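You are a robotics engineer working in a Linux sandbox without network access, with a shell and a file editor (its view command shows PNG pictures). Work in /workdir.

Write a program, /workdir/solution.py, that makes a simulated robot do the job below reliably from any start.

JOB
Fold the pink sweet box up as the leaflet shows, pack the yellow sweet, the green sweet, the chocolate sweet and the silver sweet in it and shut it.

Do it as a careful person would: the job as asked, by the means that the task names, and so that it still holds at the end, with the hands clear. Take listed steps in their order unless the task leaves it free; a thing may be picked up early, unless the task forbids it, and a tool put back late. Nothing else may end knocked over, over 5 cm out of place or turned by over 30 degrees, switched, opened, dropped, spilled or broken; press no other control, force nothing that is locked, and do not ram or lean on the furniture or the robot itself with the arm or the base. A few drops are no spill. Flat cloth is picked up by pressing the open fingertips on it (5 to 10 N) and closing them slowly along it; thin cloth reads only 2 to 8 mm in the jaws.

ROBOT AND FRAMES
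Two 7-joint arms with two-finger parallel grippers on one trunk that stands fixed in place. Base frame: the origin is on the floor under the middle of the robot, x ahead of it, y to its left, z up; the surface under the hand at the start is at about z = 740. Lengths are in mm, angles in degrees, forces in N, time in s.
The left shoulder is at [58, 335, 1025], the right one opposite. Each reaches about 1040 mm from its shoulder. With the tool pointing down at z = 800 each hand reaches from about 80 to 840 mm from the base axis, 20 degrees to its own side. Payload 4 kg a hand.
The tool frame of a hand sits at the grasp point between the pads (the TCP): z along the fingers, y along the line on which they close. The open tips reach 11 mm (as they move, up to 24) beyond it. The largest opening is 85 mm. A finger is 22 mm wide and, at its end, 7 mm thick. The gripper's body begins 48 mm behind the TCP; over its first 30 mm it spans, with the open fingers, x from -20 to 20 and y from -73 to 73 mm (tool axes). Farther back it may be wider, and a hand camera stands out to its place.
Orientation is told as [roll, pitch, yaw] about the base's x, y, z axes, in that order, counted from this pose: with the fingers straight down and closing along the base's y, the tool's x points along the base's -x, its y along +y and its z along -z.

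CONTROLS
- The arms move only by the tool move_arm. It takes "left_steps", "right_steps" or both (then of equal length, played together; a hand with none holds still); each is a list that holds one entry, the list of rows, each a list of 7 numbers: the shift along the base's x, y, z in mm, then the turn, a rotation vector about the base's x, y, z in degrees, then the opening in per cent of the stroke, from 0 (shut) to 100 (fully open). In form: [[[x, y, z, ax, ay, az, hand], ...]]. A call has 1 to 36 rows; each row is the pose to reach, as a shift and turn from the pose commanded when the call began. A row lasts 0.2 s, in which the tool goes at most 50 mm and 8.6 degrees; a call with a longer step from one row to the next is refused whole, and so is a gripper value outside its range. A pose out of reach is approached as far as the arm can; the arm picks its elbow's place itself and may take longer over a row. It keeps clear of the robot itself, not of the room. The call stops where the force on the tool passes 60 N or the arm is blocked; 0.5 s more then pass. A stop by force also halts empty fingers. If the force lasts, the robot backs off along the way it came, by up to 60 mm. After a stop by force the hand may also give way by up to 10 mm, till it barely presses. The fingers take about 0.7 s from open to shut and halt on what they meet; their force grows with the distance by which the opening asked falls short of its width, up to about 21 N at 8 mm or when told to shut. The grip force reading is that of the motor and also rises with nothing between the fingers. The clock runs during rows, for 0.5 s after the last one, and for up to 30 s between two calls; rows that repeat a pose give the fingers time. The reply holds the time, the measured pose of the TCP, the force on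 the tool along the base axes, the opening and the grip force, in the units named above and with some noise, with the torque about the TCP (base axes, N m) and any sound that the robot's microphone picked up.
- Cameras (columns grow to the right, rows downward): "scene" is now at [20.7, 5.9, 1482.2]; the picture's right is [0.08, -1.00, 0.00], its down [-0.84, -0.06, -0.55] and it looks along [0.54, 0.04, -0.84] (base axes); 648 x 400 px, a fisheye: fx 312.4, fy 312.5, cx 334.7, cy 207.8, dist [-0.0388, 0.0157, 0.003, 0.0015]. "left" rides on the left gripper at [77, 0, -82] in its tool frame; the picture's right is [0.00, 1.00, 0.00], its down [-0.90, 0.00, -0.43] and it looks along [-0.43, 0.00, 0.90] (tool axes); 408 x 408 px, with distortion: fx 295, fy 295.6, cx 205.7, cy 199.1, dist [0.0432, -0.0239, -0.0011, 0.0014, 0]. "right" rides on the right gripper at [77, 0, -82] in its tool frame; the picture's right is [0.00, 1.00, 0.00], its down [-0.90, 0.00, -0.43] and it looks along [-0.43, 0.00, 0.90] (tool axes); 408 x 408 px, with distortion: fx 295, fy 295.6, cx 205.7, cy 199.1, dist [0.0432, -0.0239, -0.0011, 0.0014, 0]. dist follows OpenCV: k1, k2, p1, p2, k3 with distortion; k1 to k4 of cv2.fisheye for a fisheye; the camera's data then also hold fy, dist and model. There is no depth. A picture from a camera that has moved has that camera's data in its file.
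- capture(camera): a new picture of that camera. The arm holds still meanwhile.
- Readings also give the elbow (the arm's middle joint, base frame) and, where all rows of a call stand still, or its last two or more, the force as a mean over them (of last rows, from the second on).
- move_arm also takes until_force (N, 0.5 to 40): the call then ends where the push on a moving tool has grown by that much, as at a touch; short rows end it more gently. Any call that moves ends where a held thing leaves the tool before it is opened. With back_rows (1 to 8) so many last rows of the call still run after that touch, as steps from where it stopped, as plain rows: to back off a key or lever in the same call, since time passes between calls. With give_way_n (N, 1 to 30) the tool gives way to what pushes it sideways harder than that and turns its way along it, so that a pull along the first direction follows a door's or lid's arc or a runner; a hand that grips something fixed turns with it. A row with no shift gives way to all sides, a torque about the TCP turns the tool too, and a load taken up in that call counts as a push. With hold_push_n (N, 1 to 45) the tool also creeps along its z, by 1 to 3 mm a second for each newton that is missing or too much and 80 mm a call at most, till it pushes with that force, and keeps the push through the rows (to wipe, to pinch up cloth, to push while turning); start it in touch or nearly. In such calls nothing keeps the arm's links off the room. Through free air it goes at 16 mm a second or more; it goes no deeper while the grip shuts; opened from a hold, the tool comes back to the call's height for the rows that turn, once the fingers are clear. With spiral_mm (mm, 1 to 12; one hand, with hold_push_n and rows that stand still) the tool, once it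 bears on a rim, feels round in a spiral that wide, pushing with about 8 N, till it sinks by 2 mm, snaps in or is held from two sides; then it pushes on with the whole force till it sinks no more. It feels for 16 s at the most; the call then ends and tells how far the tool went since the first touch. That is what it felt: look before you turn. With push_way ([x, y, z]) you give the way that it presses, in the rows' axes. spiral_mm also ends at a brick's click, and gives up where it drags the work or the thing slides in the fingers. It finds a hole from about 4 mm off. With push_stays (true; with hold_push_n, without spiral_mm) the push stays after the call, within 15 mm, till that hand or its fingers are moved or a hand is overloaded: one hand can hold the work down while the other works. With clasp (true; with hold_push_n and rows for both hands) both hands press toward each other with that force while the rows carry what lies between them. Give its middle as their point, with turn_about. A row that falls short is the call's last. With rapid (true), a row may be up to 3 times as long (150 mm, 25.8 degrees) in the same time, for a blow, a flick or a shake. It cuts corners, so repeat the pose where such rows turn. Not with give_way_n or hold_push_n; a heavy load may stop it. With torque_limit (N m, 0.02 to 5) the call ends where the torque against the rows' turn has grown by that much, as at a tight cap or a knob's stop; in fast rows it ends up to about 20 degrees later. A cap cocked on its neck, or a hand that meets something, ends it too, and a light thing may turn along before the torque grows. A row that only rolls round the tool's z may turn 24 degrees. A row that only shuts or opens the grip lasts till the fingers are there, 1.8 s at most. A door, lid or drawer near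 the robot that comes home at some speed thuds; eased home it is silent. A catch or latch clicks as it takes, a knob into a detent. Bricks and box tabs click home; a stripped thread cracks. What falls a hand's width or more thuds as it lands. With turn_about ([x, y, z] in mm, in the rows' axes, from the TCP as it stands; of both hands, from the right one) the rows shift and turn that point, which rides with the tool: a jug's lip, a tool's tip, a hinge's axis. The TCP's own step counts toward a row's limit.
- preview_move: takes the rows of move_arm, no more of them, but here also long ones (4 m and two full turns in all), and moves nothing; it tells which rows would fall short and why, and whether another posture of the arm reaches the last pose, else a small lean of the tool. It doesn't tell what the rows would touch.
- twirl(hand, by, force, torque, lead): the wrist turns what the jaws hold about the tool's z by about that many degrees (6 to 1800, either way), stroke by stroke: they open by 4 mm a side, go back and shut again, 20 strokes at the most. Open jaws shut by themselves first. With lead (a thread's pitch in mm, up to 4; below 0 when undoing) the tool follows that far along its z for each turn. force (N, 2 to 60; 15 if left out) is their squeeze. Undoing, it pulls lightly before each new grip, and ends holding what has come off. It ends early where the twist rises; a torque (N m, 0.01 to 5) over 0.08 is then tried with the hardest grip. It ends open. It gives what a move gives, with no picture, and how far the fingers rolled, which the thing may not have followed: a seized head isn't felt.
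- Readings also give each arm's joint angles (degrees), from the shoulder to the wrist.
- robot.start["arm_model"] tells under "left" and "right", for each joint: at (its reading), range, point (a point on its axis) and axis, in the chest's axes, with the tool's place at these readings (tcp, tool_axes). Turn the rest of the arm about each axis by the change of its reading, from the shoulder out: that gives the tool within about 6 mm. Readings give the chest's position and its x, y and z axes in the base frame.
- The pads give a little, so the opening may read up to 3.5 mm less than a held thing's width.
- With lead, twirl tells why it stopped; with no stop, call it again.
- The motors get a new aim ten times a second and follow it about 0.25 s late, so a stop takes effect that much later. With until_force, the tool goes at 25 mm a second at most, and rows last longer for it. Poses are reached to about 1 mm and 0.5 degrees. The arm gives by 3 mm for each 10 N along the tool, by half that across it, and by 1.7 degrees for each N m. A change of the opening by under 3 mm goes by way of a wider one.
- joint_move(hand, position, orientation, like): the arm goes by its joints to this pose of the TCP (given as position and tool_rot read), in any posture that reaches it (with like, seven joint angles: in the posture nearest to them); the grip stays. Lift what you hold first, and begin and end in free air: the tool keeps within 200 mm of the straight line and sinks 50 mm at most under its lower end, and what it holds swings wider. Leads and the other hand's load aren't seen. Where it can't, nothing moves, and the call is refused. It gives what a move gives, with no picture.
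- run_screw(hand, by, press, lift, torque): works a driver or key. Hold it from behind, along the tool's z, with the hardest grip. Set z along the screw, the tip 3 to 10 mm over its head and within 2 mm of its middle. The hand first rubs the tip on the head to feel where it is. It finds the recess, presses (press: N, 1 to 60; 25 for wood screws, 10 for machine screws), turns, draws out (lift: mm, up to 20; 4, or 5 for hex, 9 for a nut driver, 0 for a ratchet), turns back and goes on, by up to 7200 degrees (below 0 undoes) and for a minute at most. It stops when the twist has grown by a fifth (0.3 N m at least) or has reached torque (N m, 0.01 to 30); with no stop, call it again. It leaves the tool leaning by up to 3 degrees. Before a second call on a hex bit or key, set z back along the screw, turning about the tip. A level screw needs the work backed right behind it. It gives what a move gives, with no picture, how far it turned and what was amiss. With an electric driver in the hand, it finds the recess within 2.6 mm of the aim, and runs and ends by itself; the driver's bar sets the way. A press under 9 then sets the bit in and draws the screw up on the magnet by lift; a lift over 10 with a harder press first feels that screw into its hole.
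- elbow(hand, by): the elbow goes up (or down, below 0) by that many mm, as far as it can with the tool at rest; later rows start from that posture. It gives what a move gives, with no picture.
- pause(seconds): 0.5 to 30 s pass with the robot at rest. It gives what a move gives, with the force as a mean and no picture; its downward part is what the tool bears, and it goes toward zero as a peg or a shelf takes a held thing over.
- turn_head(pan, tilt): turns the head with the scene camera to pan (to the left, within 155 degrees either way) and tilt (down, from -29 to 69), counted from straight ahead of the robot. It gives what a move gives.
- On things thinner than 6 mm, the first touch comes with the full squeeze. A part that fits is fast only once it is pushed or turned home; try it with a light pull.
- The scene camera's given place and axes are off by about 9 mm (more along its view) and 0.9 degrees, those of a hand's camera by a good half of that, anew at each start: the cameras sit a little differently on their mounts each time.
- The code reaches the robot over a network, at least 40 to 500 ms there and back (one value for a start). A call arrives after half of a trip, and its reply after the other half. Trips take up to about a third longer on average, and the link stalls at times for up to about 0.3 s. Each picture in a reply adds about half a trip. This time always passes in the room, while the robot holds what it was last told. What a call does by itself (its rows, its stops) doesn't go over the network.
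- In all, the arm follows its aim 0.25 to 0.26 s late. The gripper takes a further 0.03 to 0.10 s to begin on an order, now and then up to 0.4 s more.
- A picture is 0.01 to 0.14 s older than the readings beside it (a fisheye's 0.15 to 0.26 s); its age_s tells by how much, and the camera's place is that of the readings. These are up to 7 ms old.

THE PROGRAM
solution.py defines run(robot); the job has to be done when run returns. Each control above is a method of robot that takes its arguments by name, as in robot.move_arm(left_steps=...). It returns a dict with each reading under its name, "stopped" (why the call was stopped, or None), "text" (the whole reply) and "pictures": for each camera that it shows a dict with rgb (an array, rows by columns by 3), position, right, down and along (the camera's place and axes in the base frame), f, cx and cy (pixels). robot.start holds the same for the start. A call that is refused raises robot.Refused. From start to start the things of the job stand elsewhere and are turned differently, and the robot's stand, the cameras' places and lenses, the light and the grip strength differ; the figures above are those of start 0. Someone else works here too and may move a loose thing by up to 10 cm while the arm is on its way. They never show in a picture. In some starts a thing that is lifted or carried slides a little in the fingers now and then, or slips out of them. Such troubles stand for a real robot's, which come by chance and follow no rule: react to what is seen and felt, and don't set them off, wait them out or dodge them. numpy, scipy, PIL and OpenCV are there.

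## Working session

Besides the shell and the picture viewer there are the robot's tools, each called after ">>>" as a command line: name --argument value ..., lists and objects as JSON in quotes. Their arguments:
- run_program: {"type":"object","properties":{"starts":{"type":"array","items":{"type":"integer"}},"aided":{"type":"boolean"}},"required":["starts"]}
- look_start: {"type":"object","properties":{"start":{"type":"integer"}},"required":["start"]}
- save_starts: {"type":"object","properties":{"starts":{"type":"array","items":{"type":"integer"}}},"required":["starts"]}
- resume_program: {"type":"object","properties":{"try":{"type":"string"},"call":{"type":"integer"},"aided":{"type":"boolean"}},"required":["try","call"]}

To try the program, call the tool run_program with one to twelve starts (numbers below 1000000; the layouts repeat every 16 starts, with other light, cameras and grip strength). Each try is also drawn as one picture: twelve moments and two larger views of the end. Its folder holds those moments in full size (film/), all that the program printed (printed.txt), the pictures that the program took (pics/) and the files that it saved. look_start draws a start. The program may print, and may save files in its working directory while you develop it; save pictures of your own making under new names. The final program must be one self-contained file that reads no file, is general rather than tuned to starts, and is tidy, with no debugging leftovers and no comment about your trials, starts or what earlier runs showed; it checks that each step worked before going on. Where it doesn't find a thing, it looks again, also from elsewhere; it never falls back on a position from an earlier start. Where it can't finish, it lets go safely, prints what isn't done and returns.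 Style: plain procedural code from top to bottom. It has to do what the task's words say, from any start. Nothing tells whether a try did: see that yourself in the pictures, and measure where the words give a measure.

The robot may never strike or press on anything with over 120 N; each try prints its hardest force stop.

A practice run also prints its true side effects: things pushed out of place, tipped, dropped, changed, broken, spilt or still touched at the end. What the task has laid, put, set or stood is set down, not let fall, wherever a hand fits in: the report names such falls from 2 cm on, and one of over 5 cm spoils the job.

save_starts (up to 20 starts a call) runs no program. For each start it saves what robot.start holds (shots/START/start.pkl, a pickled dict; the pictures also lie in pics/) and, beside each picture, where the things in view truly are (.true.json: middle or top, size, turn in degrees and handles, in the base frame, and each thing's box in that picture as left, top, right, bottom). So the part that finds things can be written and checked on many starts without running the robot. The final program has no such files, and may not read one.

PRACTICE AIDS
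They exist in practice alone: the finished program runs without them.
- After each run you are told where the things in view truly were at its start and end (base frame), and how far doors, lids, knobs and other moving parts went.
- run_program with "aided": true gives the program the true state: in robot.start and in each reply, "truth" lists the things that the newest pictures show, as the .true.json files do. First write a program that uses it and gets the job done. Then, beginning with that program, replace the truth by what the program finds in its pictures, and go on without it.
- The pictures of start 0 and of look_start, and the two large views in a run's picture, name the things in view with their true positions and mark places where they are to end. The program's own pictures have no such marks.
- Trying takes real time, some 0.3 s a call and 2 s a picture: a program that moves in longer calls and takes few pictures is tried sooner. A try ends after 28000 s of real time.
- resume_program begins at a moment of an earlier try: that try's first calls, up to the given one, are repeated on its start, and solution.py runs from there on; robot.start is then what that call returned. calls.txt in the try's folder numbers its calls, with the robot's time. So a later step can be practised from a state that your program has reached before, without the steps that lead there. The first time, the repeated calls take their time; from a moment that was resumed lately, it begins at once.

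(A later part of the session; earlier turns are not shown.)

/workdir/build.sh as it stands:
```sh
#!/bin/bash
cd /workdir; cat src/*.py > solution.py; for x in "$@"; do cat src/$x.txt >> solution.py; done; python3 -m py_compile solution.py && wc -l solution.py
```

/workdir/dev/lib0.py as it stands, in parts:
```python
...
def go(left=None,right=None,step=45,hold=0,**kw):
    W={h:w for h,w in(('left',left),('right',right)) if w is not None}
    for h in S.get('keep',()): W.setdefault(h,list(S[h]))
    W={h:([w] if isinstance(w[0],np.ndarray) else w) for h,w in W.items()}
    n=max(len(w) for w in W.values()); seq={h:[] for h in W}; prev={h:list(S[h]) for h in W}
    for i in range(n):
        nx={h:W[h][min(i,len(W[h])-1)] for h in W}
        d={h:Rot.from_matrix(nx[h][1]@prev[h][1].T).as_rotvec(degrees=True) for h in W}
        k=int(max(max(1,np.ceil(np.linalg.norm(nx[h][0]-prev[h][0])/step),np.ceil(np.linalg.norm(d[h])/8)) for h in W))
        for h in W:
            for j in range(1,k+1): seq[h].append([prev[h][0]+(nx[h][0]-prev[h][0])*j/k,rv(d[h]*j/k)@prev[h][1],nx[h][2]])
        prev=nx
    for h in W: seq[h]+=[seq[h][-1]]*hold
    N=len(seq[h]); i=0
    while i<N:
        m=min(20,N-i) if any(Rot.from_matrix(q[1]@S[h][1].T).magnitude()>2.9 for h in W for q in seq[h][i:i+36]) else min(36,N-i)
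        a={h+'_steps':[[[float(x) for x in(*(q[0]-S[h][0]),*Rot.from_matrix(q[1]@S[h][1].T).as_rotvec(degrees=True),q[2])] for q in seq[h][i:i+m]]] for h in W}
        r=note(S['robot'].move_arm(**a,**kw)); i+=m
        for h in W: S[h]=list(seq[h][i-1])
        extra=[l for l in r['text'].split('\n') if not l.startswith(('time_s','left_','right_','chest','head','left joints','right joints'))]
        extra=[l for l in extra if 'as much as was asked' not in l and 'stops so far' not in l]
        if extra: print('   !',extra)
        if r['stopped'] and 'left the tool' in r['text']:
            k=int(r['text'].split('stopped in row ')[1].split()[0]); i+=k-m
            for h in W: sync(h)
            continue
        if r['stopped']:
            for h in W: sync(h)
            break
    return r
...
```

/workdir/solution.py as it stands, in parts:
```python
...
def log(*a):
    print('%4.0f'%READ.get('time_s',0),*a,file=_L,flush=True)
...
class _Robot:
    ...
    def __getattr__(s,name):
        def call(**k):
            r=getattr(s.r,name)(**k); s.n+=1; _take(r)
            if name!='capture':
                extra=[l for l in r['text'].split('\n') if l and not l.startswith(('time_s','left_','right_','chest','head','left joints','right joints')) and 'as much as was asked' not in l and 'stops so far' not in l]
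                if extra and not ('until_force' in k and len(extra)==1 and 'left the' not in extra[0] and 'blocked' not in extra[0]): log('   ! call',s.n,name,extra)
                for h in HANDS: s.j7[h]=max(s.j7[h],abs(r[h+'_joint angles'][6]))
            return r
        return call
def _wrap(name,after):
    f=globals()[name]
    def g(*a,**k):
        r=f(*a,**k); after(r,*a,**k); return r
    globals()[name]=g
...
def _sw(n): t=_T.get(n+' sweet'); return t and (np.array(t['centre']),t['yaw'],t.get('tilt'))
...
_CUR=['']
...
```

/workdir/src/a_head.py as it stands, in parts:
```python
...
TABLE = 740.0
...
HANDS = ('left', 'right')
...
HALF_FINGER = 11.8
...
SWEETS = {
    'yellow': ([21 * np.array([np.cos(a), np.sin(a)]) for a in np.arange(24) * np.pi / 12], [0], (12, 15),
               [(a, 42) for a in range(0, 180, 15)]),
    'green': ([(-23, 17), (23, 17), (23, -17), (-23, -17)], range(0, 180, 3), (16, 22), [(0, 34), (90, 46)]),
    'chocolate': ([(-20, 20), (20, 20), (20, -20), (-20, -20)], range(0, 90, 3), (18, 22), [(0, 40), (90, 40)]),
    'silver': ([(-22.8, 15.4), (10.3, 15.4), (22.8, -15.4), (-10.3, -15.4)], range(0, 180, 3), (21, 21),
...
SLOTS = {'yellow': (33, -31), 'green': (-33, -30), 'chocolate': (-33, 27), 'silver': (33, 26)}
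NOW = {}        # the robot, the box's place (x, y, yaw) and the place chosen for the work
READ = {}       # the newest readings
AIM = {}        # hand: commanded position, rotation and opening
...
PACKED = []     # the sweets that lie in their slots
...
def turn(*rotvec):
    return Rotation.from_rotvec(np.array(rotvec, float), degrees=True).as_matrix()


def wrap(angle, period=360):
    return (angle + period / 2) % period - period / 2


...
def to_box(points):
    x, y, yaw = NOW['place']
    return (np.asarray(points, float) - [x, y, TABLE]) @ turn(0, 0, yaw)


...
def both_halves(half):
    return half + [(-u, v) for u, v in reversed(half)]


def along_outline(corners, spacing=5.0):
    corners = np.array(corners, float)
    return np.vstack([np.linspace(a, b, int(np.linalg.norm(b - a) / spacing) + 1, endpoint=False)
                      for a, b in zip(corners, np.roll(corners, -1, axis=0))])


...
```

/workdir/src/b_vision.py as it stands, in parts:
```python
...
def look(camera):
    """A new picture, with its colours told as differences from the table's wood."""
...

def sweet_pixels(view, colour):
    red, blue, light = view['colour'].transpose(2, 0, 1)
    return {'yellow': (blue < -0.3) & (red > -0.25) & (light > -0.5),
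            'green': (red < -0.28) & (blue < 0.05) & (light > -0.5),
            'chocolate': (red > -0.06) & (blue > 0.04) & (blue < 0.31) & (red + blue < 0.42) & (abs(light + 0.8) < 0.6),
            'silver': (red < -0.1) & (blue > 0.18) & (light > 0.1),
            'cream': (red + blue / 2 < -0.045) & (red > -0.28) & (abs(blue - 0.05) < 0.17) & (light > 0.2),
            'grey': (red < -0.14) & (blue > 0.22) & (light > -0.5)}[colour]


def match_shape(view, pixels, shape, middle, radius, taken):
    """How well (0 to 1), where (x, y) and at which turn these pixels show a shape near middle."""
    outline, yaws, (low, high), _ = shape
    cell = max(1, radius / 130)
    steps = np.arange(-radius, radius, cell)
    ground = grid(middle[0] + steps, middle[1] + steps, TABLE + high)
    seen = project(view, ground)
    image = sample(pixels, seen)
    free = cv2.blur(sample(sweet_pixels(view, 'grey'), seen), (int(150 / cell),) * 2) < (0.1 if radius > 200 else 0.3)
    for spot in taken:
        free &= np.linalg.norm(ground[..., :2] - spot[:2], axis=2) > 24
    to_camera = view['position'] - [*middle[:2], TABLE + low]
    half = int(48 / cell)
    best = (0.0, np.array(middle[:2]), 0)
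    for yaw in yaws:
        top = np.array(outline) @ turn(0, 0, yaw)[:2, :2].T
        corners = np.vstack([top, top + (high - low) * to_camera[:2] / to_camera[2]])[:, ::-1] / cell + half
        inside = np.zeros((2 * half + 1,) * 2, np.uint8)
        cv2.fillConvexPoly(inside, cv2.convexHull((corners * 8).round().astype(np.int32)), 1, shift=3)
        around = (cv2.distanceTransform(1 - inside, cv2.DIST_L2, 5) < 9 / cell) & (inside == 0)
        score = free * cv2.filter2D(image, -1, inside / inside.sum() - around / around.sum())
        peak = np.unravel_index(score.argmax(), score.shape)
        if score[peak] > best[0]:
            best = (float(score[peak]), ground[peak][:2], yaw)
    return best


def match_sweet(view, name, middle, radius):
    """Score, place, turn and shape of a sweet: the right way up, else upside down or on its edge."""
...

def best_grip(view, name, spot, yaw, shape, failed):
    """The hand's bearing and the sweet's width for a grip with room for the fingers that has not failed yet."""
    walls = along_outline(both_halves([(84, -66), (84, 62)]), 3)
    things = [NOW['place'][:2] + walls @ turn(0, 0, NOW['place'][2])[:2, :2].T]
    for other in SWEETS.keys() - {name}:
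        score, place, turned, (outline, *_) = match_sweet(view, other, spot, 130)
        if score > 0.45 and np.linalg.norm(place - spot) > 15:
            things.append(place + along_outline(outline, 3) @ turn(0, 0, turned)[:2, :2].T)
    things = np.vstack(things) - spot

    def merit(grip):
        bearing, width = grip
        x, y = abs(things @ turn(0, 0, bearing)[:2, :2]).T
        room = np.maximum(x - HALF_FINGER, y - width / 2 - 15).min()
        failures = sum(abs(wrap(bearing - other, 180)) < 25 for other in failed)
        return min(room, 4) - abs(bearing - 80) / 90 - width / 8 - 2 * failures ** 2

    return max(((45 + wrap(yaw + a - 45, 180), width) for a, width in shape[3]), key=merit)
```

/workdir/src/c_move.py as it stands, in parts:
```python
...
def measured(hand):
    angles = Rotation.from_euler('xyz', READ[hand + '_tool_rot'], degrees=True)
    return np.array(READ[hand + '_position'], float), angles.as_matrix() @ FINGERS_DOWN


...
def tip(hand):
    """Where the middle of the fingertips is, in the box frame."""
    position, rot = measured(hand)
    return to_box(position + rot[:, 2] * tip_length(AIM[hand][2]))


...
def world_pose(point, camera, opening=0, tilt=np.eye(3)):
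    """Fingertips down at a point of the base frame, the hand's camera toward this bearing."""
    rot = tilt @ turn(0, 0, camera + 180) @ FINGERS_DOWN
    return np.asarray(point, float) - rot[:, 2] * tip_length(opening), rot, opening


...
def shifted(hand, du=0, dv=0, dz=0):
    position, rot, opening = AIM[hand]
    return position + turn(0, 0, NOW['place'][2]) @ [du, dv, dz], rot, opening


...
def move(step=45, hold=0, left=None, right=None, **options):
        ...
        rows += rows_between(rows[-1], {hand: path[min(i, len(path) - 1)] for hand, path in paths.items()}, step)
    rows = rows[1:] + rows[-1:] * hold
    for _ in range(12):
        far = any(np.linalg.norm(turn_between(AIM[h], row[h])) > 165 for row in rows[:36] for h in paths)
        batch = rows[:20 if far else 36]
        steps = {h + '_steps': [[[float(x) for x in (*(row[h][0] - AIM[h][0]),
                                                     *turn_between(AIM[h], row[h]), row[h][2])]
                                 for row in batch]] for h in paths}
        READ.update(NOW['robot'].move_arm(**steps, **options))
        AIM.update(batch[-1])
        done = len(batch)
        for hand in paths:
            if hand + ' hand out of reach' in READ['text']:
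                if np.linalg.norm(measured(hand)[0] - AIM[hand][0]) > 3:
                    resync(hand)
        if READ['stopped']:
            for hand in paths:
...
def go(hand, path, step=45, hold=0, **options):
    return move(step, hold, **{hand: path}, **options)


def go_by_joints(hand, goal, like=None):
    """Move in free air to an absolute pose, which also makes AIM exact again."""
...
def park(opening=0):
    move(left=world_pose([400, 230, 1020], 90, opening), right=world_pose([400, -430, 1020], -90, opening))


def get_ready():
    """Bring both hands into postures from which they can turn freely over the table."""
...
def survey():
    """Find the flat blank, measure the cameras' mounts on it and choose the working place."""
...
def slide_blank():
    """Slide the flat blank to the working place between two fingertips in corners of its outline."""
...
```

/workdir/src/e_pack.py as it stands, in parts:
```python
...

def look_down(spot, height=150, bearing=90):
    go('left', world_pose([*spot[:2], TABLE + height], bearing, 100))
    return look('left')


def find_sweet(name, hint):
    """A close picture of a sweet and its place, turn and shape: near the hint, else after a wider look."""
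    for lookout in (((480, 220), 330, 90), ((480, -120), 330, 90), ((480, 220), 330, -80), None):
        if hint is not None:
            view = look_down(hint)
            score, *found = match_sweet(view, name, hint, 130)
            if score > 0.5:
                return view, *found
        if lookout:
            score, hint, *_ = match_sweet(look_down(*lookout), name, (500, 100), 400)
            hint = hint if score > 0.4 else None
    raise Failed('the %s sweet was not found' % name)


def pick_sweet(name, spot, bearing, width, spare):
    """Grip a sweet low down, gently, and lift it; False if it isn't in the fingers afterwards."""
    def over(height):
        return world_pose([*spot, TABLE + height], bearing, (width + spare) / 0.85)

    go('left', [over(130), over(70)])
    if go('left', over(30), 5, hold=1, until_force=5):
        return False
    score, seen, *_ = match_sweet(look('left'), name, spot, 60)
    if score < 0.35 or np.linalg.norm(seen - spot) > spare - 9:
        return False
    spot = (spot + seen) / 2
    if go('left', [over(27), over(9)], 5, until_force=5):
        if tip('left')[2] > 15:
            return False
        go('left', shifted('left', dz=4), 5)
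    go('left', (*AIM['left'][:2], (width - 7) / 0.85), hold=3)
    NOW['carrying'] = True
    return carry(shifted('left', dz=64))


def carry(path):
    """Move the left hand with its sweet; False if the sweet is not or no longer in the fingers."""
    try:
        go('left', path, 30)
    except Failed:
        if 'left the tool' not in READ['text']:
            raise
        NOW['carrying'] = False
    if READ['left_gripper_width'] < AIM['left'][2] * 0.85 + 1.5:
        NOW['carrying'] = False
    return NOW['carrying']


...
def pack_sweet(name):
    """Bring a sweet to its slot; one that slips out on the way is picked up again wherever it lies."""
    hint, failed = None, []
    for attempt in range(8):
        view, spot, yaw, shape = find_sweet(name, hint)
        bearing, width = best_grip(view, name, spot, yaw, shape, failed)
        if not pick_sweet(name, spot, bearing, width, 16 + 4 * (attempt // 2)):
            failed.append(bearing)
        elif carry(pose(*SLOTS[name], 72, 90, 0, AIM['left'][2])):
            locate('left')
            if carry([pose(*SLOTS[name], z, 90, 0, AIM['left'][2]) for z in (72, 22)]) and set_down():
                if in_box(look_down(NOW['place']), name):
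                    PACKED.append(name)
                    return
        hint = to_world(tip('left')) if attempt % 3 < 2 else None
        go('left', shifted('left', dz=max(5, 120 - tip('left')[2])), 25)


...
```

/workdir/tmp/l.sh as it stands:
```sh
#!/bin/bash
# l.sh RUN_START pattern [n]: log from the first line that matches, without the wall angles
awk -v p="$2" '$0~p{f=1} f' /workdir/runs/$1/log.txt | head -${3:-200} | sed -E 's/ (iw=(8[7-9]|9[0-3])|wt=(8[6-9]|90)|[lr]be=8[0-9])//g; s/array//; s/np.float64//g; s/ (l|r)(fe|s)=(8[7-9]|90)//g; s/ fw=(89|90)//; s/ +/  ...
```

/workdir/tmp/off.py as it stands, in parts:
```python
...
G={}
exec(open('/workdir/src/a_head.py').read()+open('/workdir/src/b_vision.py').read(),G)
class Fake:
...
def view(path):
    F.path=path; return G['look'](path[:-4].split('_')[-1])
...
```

View /workdir/tmp/a.png

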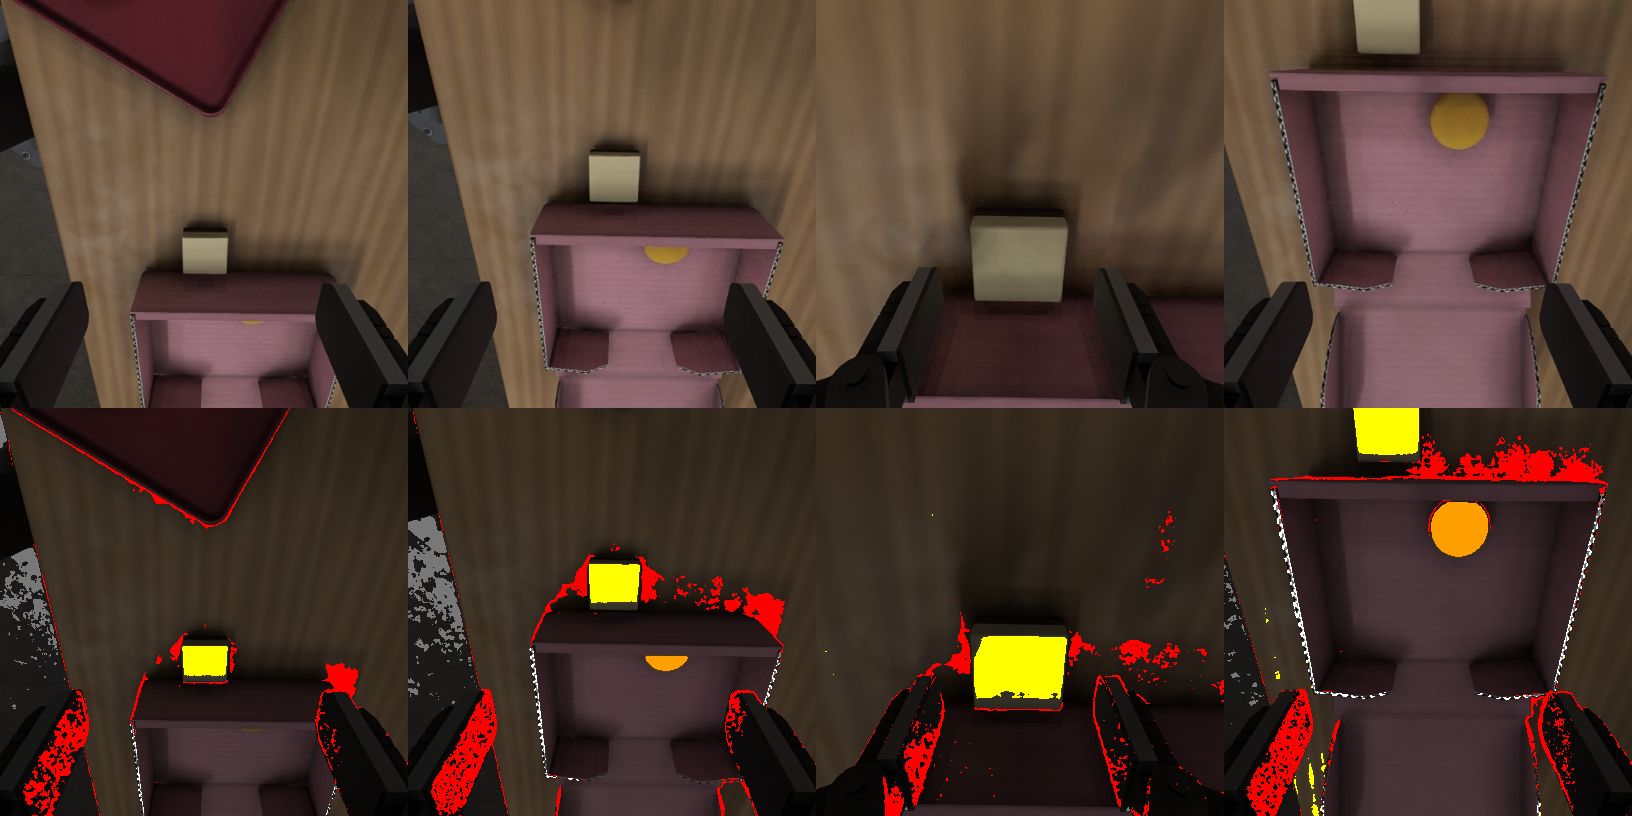

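```bash
cd /workdir
python3 - <<'E'
p='src/b_vision.py'; s=open(p).read()
a=s.index("def sweet_pixels"); b=s.index("def match_shape")
s=s[:a]+'''def sweet_pixels(view, colour):
    red, blue, light = view['colour'].transpose(2, 0, 1)
    warm = red + blue / 2
    return {'yellow': (blue < -0.3) & (red > -0.25) & (light > -0.5),
            'green': (red < -0.28) & (blue < 0.05) & (light > -0.5),
            'chocolate': (warm > 0.07) & (blue > 0.04) & (blue < 0.31) & (red + blue < 0.42) & (abs(light + 0.8) < 0.6),
            'silver': (red < -0.1) & (blue > 0.18) & (light > 0.1),
            'cream': (warm < -0.06) & (red > -0.28) & (abs(blue - 0.05) < 0.17) & (light > -0.1),
            'grey': (red < -0.14) & (blue > 0.22) & (light > -0.5)}[colour]


'''+s[b:]
a=s.index("def best_grip")
s=s[:a]+'''def best_grip(view, name, spot, yaw, shape, failed):
    """Bearing of the hand, width of the sweet and spare opening for the grip with the most room."""
    walls = np.vstack([along_outline(both_halves([(u, -v), (u, v)]), 3) for u, v in ((89, 67), (93, 78))])
    things = [NOW['place'][:2] + walls @ turn(0, 0, NOW['place'][2])[:2, :2].T]
    for other in SWEETS.keys() - {name}:
        score, place, turned, (outline, *_) = match_sweet(view, other, spot, 130)
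        if score > 0.45 and np.linalg.norm(place - spot) > 15:
            things.append(place + along_outline(outline, 3) @ turn(0, 0, turned)[:2, :2].T)
    things = np.vstack(things) - spot

    def merit(grip):
        bearing, width, spare = grip
        x, y = abs(things @ turn(0, 0, bearing)[:2, :2]).T
        room = np.maximum(x - HALF_FINGER, y - (width + spare) / 2 - 7).min()
        failures = sum(abs(wrap(bearing - other, 180)) < 25 for other in failed)
        return min(room, 4) + min(room, 0) + spare / 6 - abs(bearing - 80) / 60 - width / 8 - 1.5 * failures

    return max(((45 + wrap(yaw + a - 45, 180), width, spare) for a, width in shape[3] for spare in (8, 12, 16, 22)),
               key=merit)


'''
open(p,'w').write(s)

p='src/e_pack.py'; s=open(p).read()
a=s.index("def look_down"); b=s.index("def find_sweet")
s=s[:a]+'''def hover(spot, height, bearing, opening):
    """Bring the left hand over a spot, in a posture that keeps its elbow in, away from the room's wall."""
    go('left', (*AIM['left'][:2], opening))
    go_by_joints('left', world_pose([*spot[:2], TABLE + height], bearing, opening),
                 [30, 20, 18, 110, -5, 55, float(-8 - bearing)])


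def look_down(spot, height=150, bearing=90):
    hover(spot, height, bearing, 100)
    return look('left')


'''+s[b:]
a=s.index("def pick_sweet"); b=s.index("def carry")
s=s[:a]+'''def pick_sweet(name, spot, bearing, width, spare):
    """Grip a sweet low down and lift it; False if it isn't in the fingers afterwards."""
    def over(height):
        return world_pose([*spot, TABLE + height], bearing, (width + spare) / 0.85)

    hover(spot, 130, bearing, (width + spare) / 0.85)
    go('left', over(70))
    if go('left', over(30), 5, hold=1, until_force=5):
        return False
    if max(abs(to_box([*spot, TABLE])[:2])) > 130:
        score, seen, *_ = match_sweet(look('left'), name, spot, 60)
        if score < 0.35 or np.linalg.norm(seen - spot) > 8:
            return False
        spot = (spot + seen) / 2
    if go('left', [over(27), over(9)], 5, until_force=5):
        if tip('left')[2] > 15:
            return False
        go('left', shifted('left', dz=4), 5)
    go('left', (*AIM['left'][:2], (width - 7) / 0.85), hold=3)
    NOW['carrying'] = True
    return carry(shifted('left', dz=64))


'''+s[b:]
s=s.replace('''        bearing, width = best_grip(view, name, spot, yaw, shape, failed)
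        if not pick_sweet(name, spot, bearing, width, 16 + 4 * (attempt // 2)):
            failed.append(bearing)
''','''        grip = best_grip(view, name, spot, yaw, shape, failed)
        if not pick_sweet(name, spot, *grip):
            failed.append(grip[0])
''')
open(p,'w').write(s)
p='src/debug.txt'; s=open(p).read()
s=s.replace("and 'stops so far' not in l]","and 'so far' not in l]")
s=s.replace("                for h in HANDS: s.j7[h]=max(s.j7[h],abs(r[h+'_joint angles'][6]))","                for h in HANDS: s.j7[h]=max(s.j7[h],abs(r[h+'_joint angles'][6]))\n                s.j7['el']=max(s.j7.get('el',0),r['left_elbow'][1])")
open(p,'w').write(s)
E
cat > src/x2.txt <<'E'
def _off(n):
    p,r=measured('left'); w=_sw(n); return (w[0]-p-r[:,2]*22)@r, w[2]
def _ac(r,*a):
    look('left'); log('    carry',r,'w',READ['left_gripper_width'],'f',READ['left_gripper_force'],'z %.0f'%tip('left')[2],*_off(_CUR[-1]))
_wrap('carry',_ac)
def _exp(robot):
    global in_box
    NOW['robot']=robot; READ.update(robot.start)
    for hand in HANDS: AIM[hand] = (*measured(hand), 100)
    get_ready(); survey(); slide_blank(); park(100)
    look_down((480,220),330)
    A=dict(SLOTS); B={n:tuple(to_box(_sw(n)[0])[:2]) for n in SWEETS}
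    in_box=lambda *a: True
    for S in (A,B,A,B,A):
        PACKED.clear()
        for n in SWEETS:
            SLOTS[n]=S[n]
            try: pack_sweet(n)
            except Failed as e: log('gave up',e)
        log('el',robot.j7)
_run=_exp
E
./build.sh debug x2
```

```text
1220 solution.py
```

>>> run_program --starts '[0]' --aided true

```text
start 0: the program ran to its end; ended at 744 s after 569 calls; force stops 0; side effects: none; picture: runs/068_start0/film.png
truly, at the start (base frame, mm): pink sweet box middle [600.0, -114.0, 741.0], turned 172.0 degrees; yellow sweet middle [496.0, 189.0, 753.0], turned 150.0 degrees; pink sweet box inside top [600.0, -116.0, 743.0], turned 172.0 degrees; green sweet middle [431.0, 226.0, 753.0], turned 150.0 degrees; chocolate sweet middle [459.0, 125.0, 753.0], turned 150.0 degrees; silver sweet middle [395.0, 162.0, 752.0], turned 150.0 degrees; sweets tray middle [445.0, 175.0, 746.0], turned 150.0 degrees; pink sweet box right side middle [484.0, -97.0, 741.0], turned to 0.0 degrees (shut 90.0, open 0.0); pink sweet box right back ear middle [470.0, -197.0, 741.0], turned to 0.0 degrees (shut 90.0, open 0.0); pink sweet box right front ear middle [500.0, 5.0, 741.0], turned to -0.0 degrees (shut 90.0, open 0.0); pink sweet box back wall middle [585.0, -215.0, 741.0], turned to -0.0 degrees (shut 90.0, open 0.0); pink sweet box right lid wing middle [465.0, -299.0, 741.0], turned to 0.0 degrees (shut 90.0, open 0.0); pink sweet box front wall middle [615.0, -13.0, 741.0], turned to -0.0 degrees (shut 90.0, open 0.0); pink sweet box wall top middle [620.0, 16.0, 741.0], turned to -0.0 degrees (shut 90.0, open 0.0); pink sweet box lid middle [571.0, -311.0, 741.0], turned to 0.0 degrees (shut 90.0,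 open 0.0); pink sweet box inner wall middle [624.0, 44.0, 741.0], turned to -0.0 degrees (shut 90.0, open 0.0)
truly, at the end (base frame, mm): pink sweet box middle [491.0, -152.0, 741.0], turned -180.0 degrees; yellow sweet middle [523.0, -182.0, 752.0], turned -151.0 degrees; pink sweet box inside top [491.0, -154.0, 743.0], turned -180.0 degrees; green sweet middle [460.0, -181.0, 752.0], turned -90.0 degrees; chocolate sweet middle [458.0, -125.0, 752.0], turned 180.0 degrees; silver sweet middle [524.0, -127.0, 751.0], turned 123.0 degrees; pink sweet box front wall middle [491.0, -50.0, 742.0], turned to 0.2 degrees (shut 90.0, open 0.0); pink sweet box back wall middle [491.0, -254.0, 742.0], turned to 0.0 degrees (shut 90.0, open 0.0); pink sweet box left side middle [608.0, -152.0, 742.0], turned to 0.0 degrees (shut 90.0, open 0.0); pink sweet box right side middle [374.0, -152.0, 742.0], turned to 0.0 degrees (shut 90.0, open 0.0); pink sweet box wall top middle [491.0, -21.0, 742.0], turned to 0.0 degrees (shut 90.0, open 0.0); pink sweet box left front ear middle [608.0, -49.0, 742.0], turned to 0.0 degrees (shut 90.0, open 0.0); pink sweet box right front ear middle [374.0, -49.0, 742.0], turned to 0.0 degrees (shut 90.0, open 0.0); pink sweet box left back ear middle [608.0, -254.0, 742.0], turned to 0.0 degrees (shut 90.0, open 0.0); pink sweet box right back ear middle [374.0, -254.0, 742.0], turned to 0.0 degrees (shut 90.0, open 0.0); pink sweet box inner wall middle [491.0, 8.0, 742.0], turned to 0.0 degrees (shut 90.0, open 0.0)
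truly, parts that move: pink sweet box right side turns from 90 (shut) to 0 (open) degrees: 0 at the start, 0 to 0 on the way, 0 at the end; pink sweet box right back ear turns from 90 (shut) to 0 (open) degrees: 0 at the start, 0 to 0 on the way, 0 at the end; pink sweet box right front ear turns from 90 (shut) to 0 (open) degrees: -0 at the start, -0 to -0 on the way, 0 at the end; pink sweet box back wall turns from 90 (shut) to 0 (open) degrees: -0 at the start, -0 to -0 on the way, 0 at the end; pink sweet box right lid wing turns from 90 (shut) to 0 (open) degrees: 0 at the start, 0 to 0 on the way, 0 at the end; pink sweet box front wall turns from 90 (shut) to 0 (open) degrees: -0 at the start, -0 to 0.2 on the way, 0.2 at the end; pink sweet box wall top turns from 90 (shut) to 0 (open) degrees: -0 at the start, -0 to -0 on the way, 0 at the end; pink sweet box lid turns from 90 (shut) to 0 (open) degrees: 0 at the start, 0 to 0 on the way, -0 at the end
```

```bash
cd /workdir; tmp/l.sh 068_start0 "== slide" 400 150 | grep -E "carry|!|gave|el |packed|False|FAIL" | sed -E 's/ l tip.*\(\(/ ((/; s/the commanded.*//; s/move_arm//; s/carry True//' | cut -c1-110 | head -100
```

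```text
 93  w 40.8 f 10.5 z 73 [1. 0.2 -2.5] 0
 96  w 40.5 f 10.2 z 68 [1.3 -0. -2.8] 1
 98  w 40.5 f 10.7 z 20 [0.1 0.1 -3.3] 1
 105 packed yellow [32.9 -28. 12. ] (165.0, 0)
 130  w 33.7 f 13.6 z 70 [-3.3 0.5 -6.7] 0
 134  w 33.7 f 14.4 z 74 [-3. 0.2 -7.4] 0
 136  w 33.7 f 14.6 z 21 [-3.4 -0.2 -7.4] 0
 144 packed green [-33.2 -32.9 12. ] (-90.0, 0)
 165  w 39.9 f 16.4 z 68 [-2.5 0.2 -8.3] 0
 168  w 39.9 f 16.6 z 73 [-2.8 -0.4 -5.9] 2
 170  w 39.9 f 16.5 z 22 [-2.7 -0.6 -5.8] 2
 177 packed chocolate [-33.4 23.8 12. ] (180.0, 0)
 198  w 31.8 f 18.6 z 71 [-0.2 -0.3 -6.2] 0
 202  w 31.8 f 17.9 z 72 [-0.4 -0.4 -5.9] 0
 204  w 31.8 f 18.3 z 23 [-0.2 -0.4 -6. ] 0
 211 packed silver [33.1 25.9 11. ] (122.0, 0)
 211 el {'left': 133.0, 'right': 73.0, 'el': 336.1}
 231  w 42.0 f 12.7 z 67 [-0.6 0.1 -9. ] 0
 235  w 42.0 f 12.2 z 71 [0.2 0.3 -8.6] 0
 237  w 42.0 f 12.5 z 20 [-0.2 -0.3 -8.9] 0
 246 packed yellow [7.4 339.8 13. ] (-180.0, 0)
 266  w 34.2 f 14.0 z 68 [0.4 -0.1 -6.4] 0
 269  w 34.2 f 14.0 z 75 [0.8 -0.1 -6.7] 0
 271  w 34.2 f 14.2 z 23 [0.9 -0.4 -7.2] 0
 281 packed green [-59.5 378.6 13. ] (-90.0, 0)
 302  w 39.8 f 15.9 z 69 [-3.2 0. -7.8] 0
 304  w 39.8 f 16.4 z 72 [-3.6 0.6 -7.7] 0
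 306  w 39.8 f 16.8 z 22 [-2.7 -0.3 -7.8] 0
 315 packed chocolate [-31.2 272.9 13. ] (-180.0, 0)
 335  w 31.9 f 16.3 z 68 [-0.3 0.4 -5.8] 0
 338  w 31.9 f 16.4 z 74 [-0.9 -0.6 -6.1] 0
 340  w 31.9 f 16.3 z 21 [-0.8 -0.1 -6.4] 0
 349 packed silver [-94.7 311.8 12. ] (123.0, 0)
 349 el {'left': 133.0, 'right': 73.0, 'el': 336.1}
 369  w 40.4 f 10.0 z 75 [0.6 0.6 -2.2] 1
 372  w 40.4 f 10.5 z 69 [1.5 0.1 -2. ] 1
 374  w 40.4 f 10.4 z 21 [-0.1 -0.1 -2.8] 1
 381 packed yellow [32.9 -29.9 12. ] (-165.0, 0)
 400  w 34.0 f 14.1 z 69 [-0.1 -0.3 -7.1] 0
 404  w 34.0 f 14.5 z 71 [0.3 -0.5 -7. ] 0
 406  w 34.0 f 14.5 z 22 [-0.6 0.1 -8.1] 0
 412 packed green [-32.2 -29.1 12. ] (-90.0, 0)
 432  w 39.9 f 16.3 z 68 [1.2 -0.4 -8.9] 0
 434  w 39.9 f 16.1 z 71 [1.5 0.2 -8.1] 0
 436  w 39.9 f 16.0 z 23 [1.2 -0.5 -8.2] 0
 444 packed chocolate [-33.3 28.9 12. ] (180.0, 0)
 464  w 31.8 f 18.5 z 69 [-1.2 0. -5.6] 0
 467  w 31.8 f 18.2 z 73 [-1.3 0.7 -5.4] 0
 470  w 31.8 f 17.7 z 22 [-1. -0.1 -6.1] 0
 477 packed silver [33.1 23.9 11. ] (124.0, 0)
 477 el {'left': 133.0, 'right': 73.0, 'el': 336.1}
 498  w 42.0 f 13.2 z 69 [-0.6 0.1 -7.6] 0
 501  w 42.0 f 12.6 z 72 [-0.2 0.1 -8.1] 0
 504  w 42.0 f 11.5 z 21 [-0.4 0.1 -7.8] 0
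 513 packed yellow [6.3 339.7 13. ] (-165.0, 0)
 532  w 33.8 f 16.3 z 67 [0.9 0.3 -7. ] 0
 535  w 33.8 f 16.6 z 73 [0.7 0.3 -7.1] 0
 537  w 33.8 f 16.0 z 23 [1.4 -0.3 -7.4] 0
 547 packed green [-60.7 377.8 13. ] (-91.0, 0)
 566  w 40.0 f 17.0 z 68 [-2. -0.3 -7.2] 0
 568  w 40.0 f 16.9 z 72 [-1.4 0.6 -8.1] 0
 570  w 40.0 f 16.2 z 23 [-1.5 -0.6 -7.1] 0
 579 packed chocolate [-30.1 273.8 13. ] (-180.0, 0)
 599  w 32.1 f 18.4 z 70 [-1.2 0.2 -4.4] 0
 602  w 31.6 f 18.5 z 72 [-0.8 0.1 -0.8] 1
 604  w 31.6 f 18.2 z 24 [-0.9 0.3 -1.2] 0
 615 packed silver [-93.9 311.7 12. ] (123.0, 0)
 615 el {'left': 133.0, 'right': 73.0, 'el': 336.1}
 634  w 39.8 f 10.3 z 75 [0. 0.4 -1.2] 1
 637  w 39.8 f 9.7 z 71 [-0.2 0.1 -1.8] 0
 639  w 39.8 f 10.5 z 23 [0.1 -0.1 -1.6] 0
 646 packed yellow [32. -31. 12.] (-151.0, 0)
 666  w 34.1 f 14.3 z 69 [0.2 -0.2 -7.7] 0
 671  w 34.1 f 14.0 z 71 [0.3 -0.3 -7.2] 0
 673  w 34.1 f 14.2 z 20 [0.9 -0.2 -8. ] 0
 680 packed green [-32.1 -30. 12. ] (-90.0, 0)
 700  w 40.1 f 16.4 z 75 [0.2 -0.5 -1.6] 0
 702  w 40.1 f 16.2 z 72 [-0.9 -0. -0.3] 1
 704  w 40.1 f 16.4 z 23 [-0.1 -0.5 -0.4] 1
 711 packed chocolate [-34.2 26. 12. ] (180.0, 0)
 732  w 32.1 f 18.6 z 67 [-0.8 -0. -6.9] 0
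 735  w 31.4 f 18.5 z 69 [-0.7 0.1 -1.7] 1
 737  w 31.4 f 18.1 z 23 [-1.2 0.3 -2.2] 1
 744 packed silver [33.3 24. 11. ] (123.0, 0)
 744 el {'left': 133.0, 'right': 73.0, 'el': 336.1}
```

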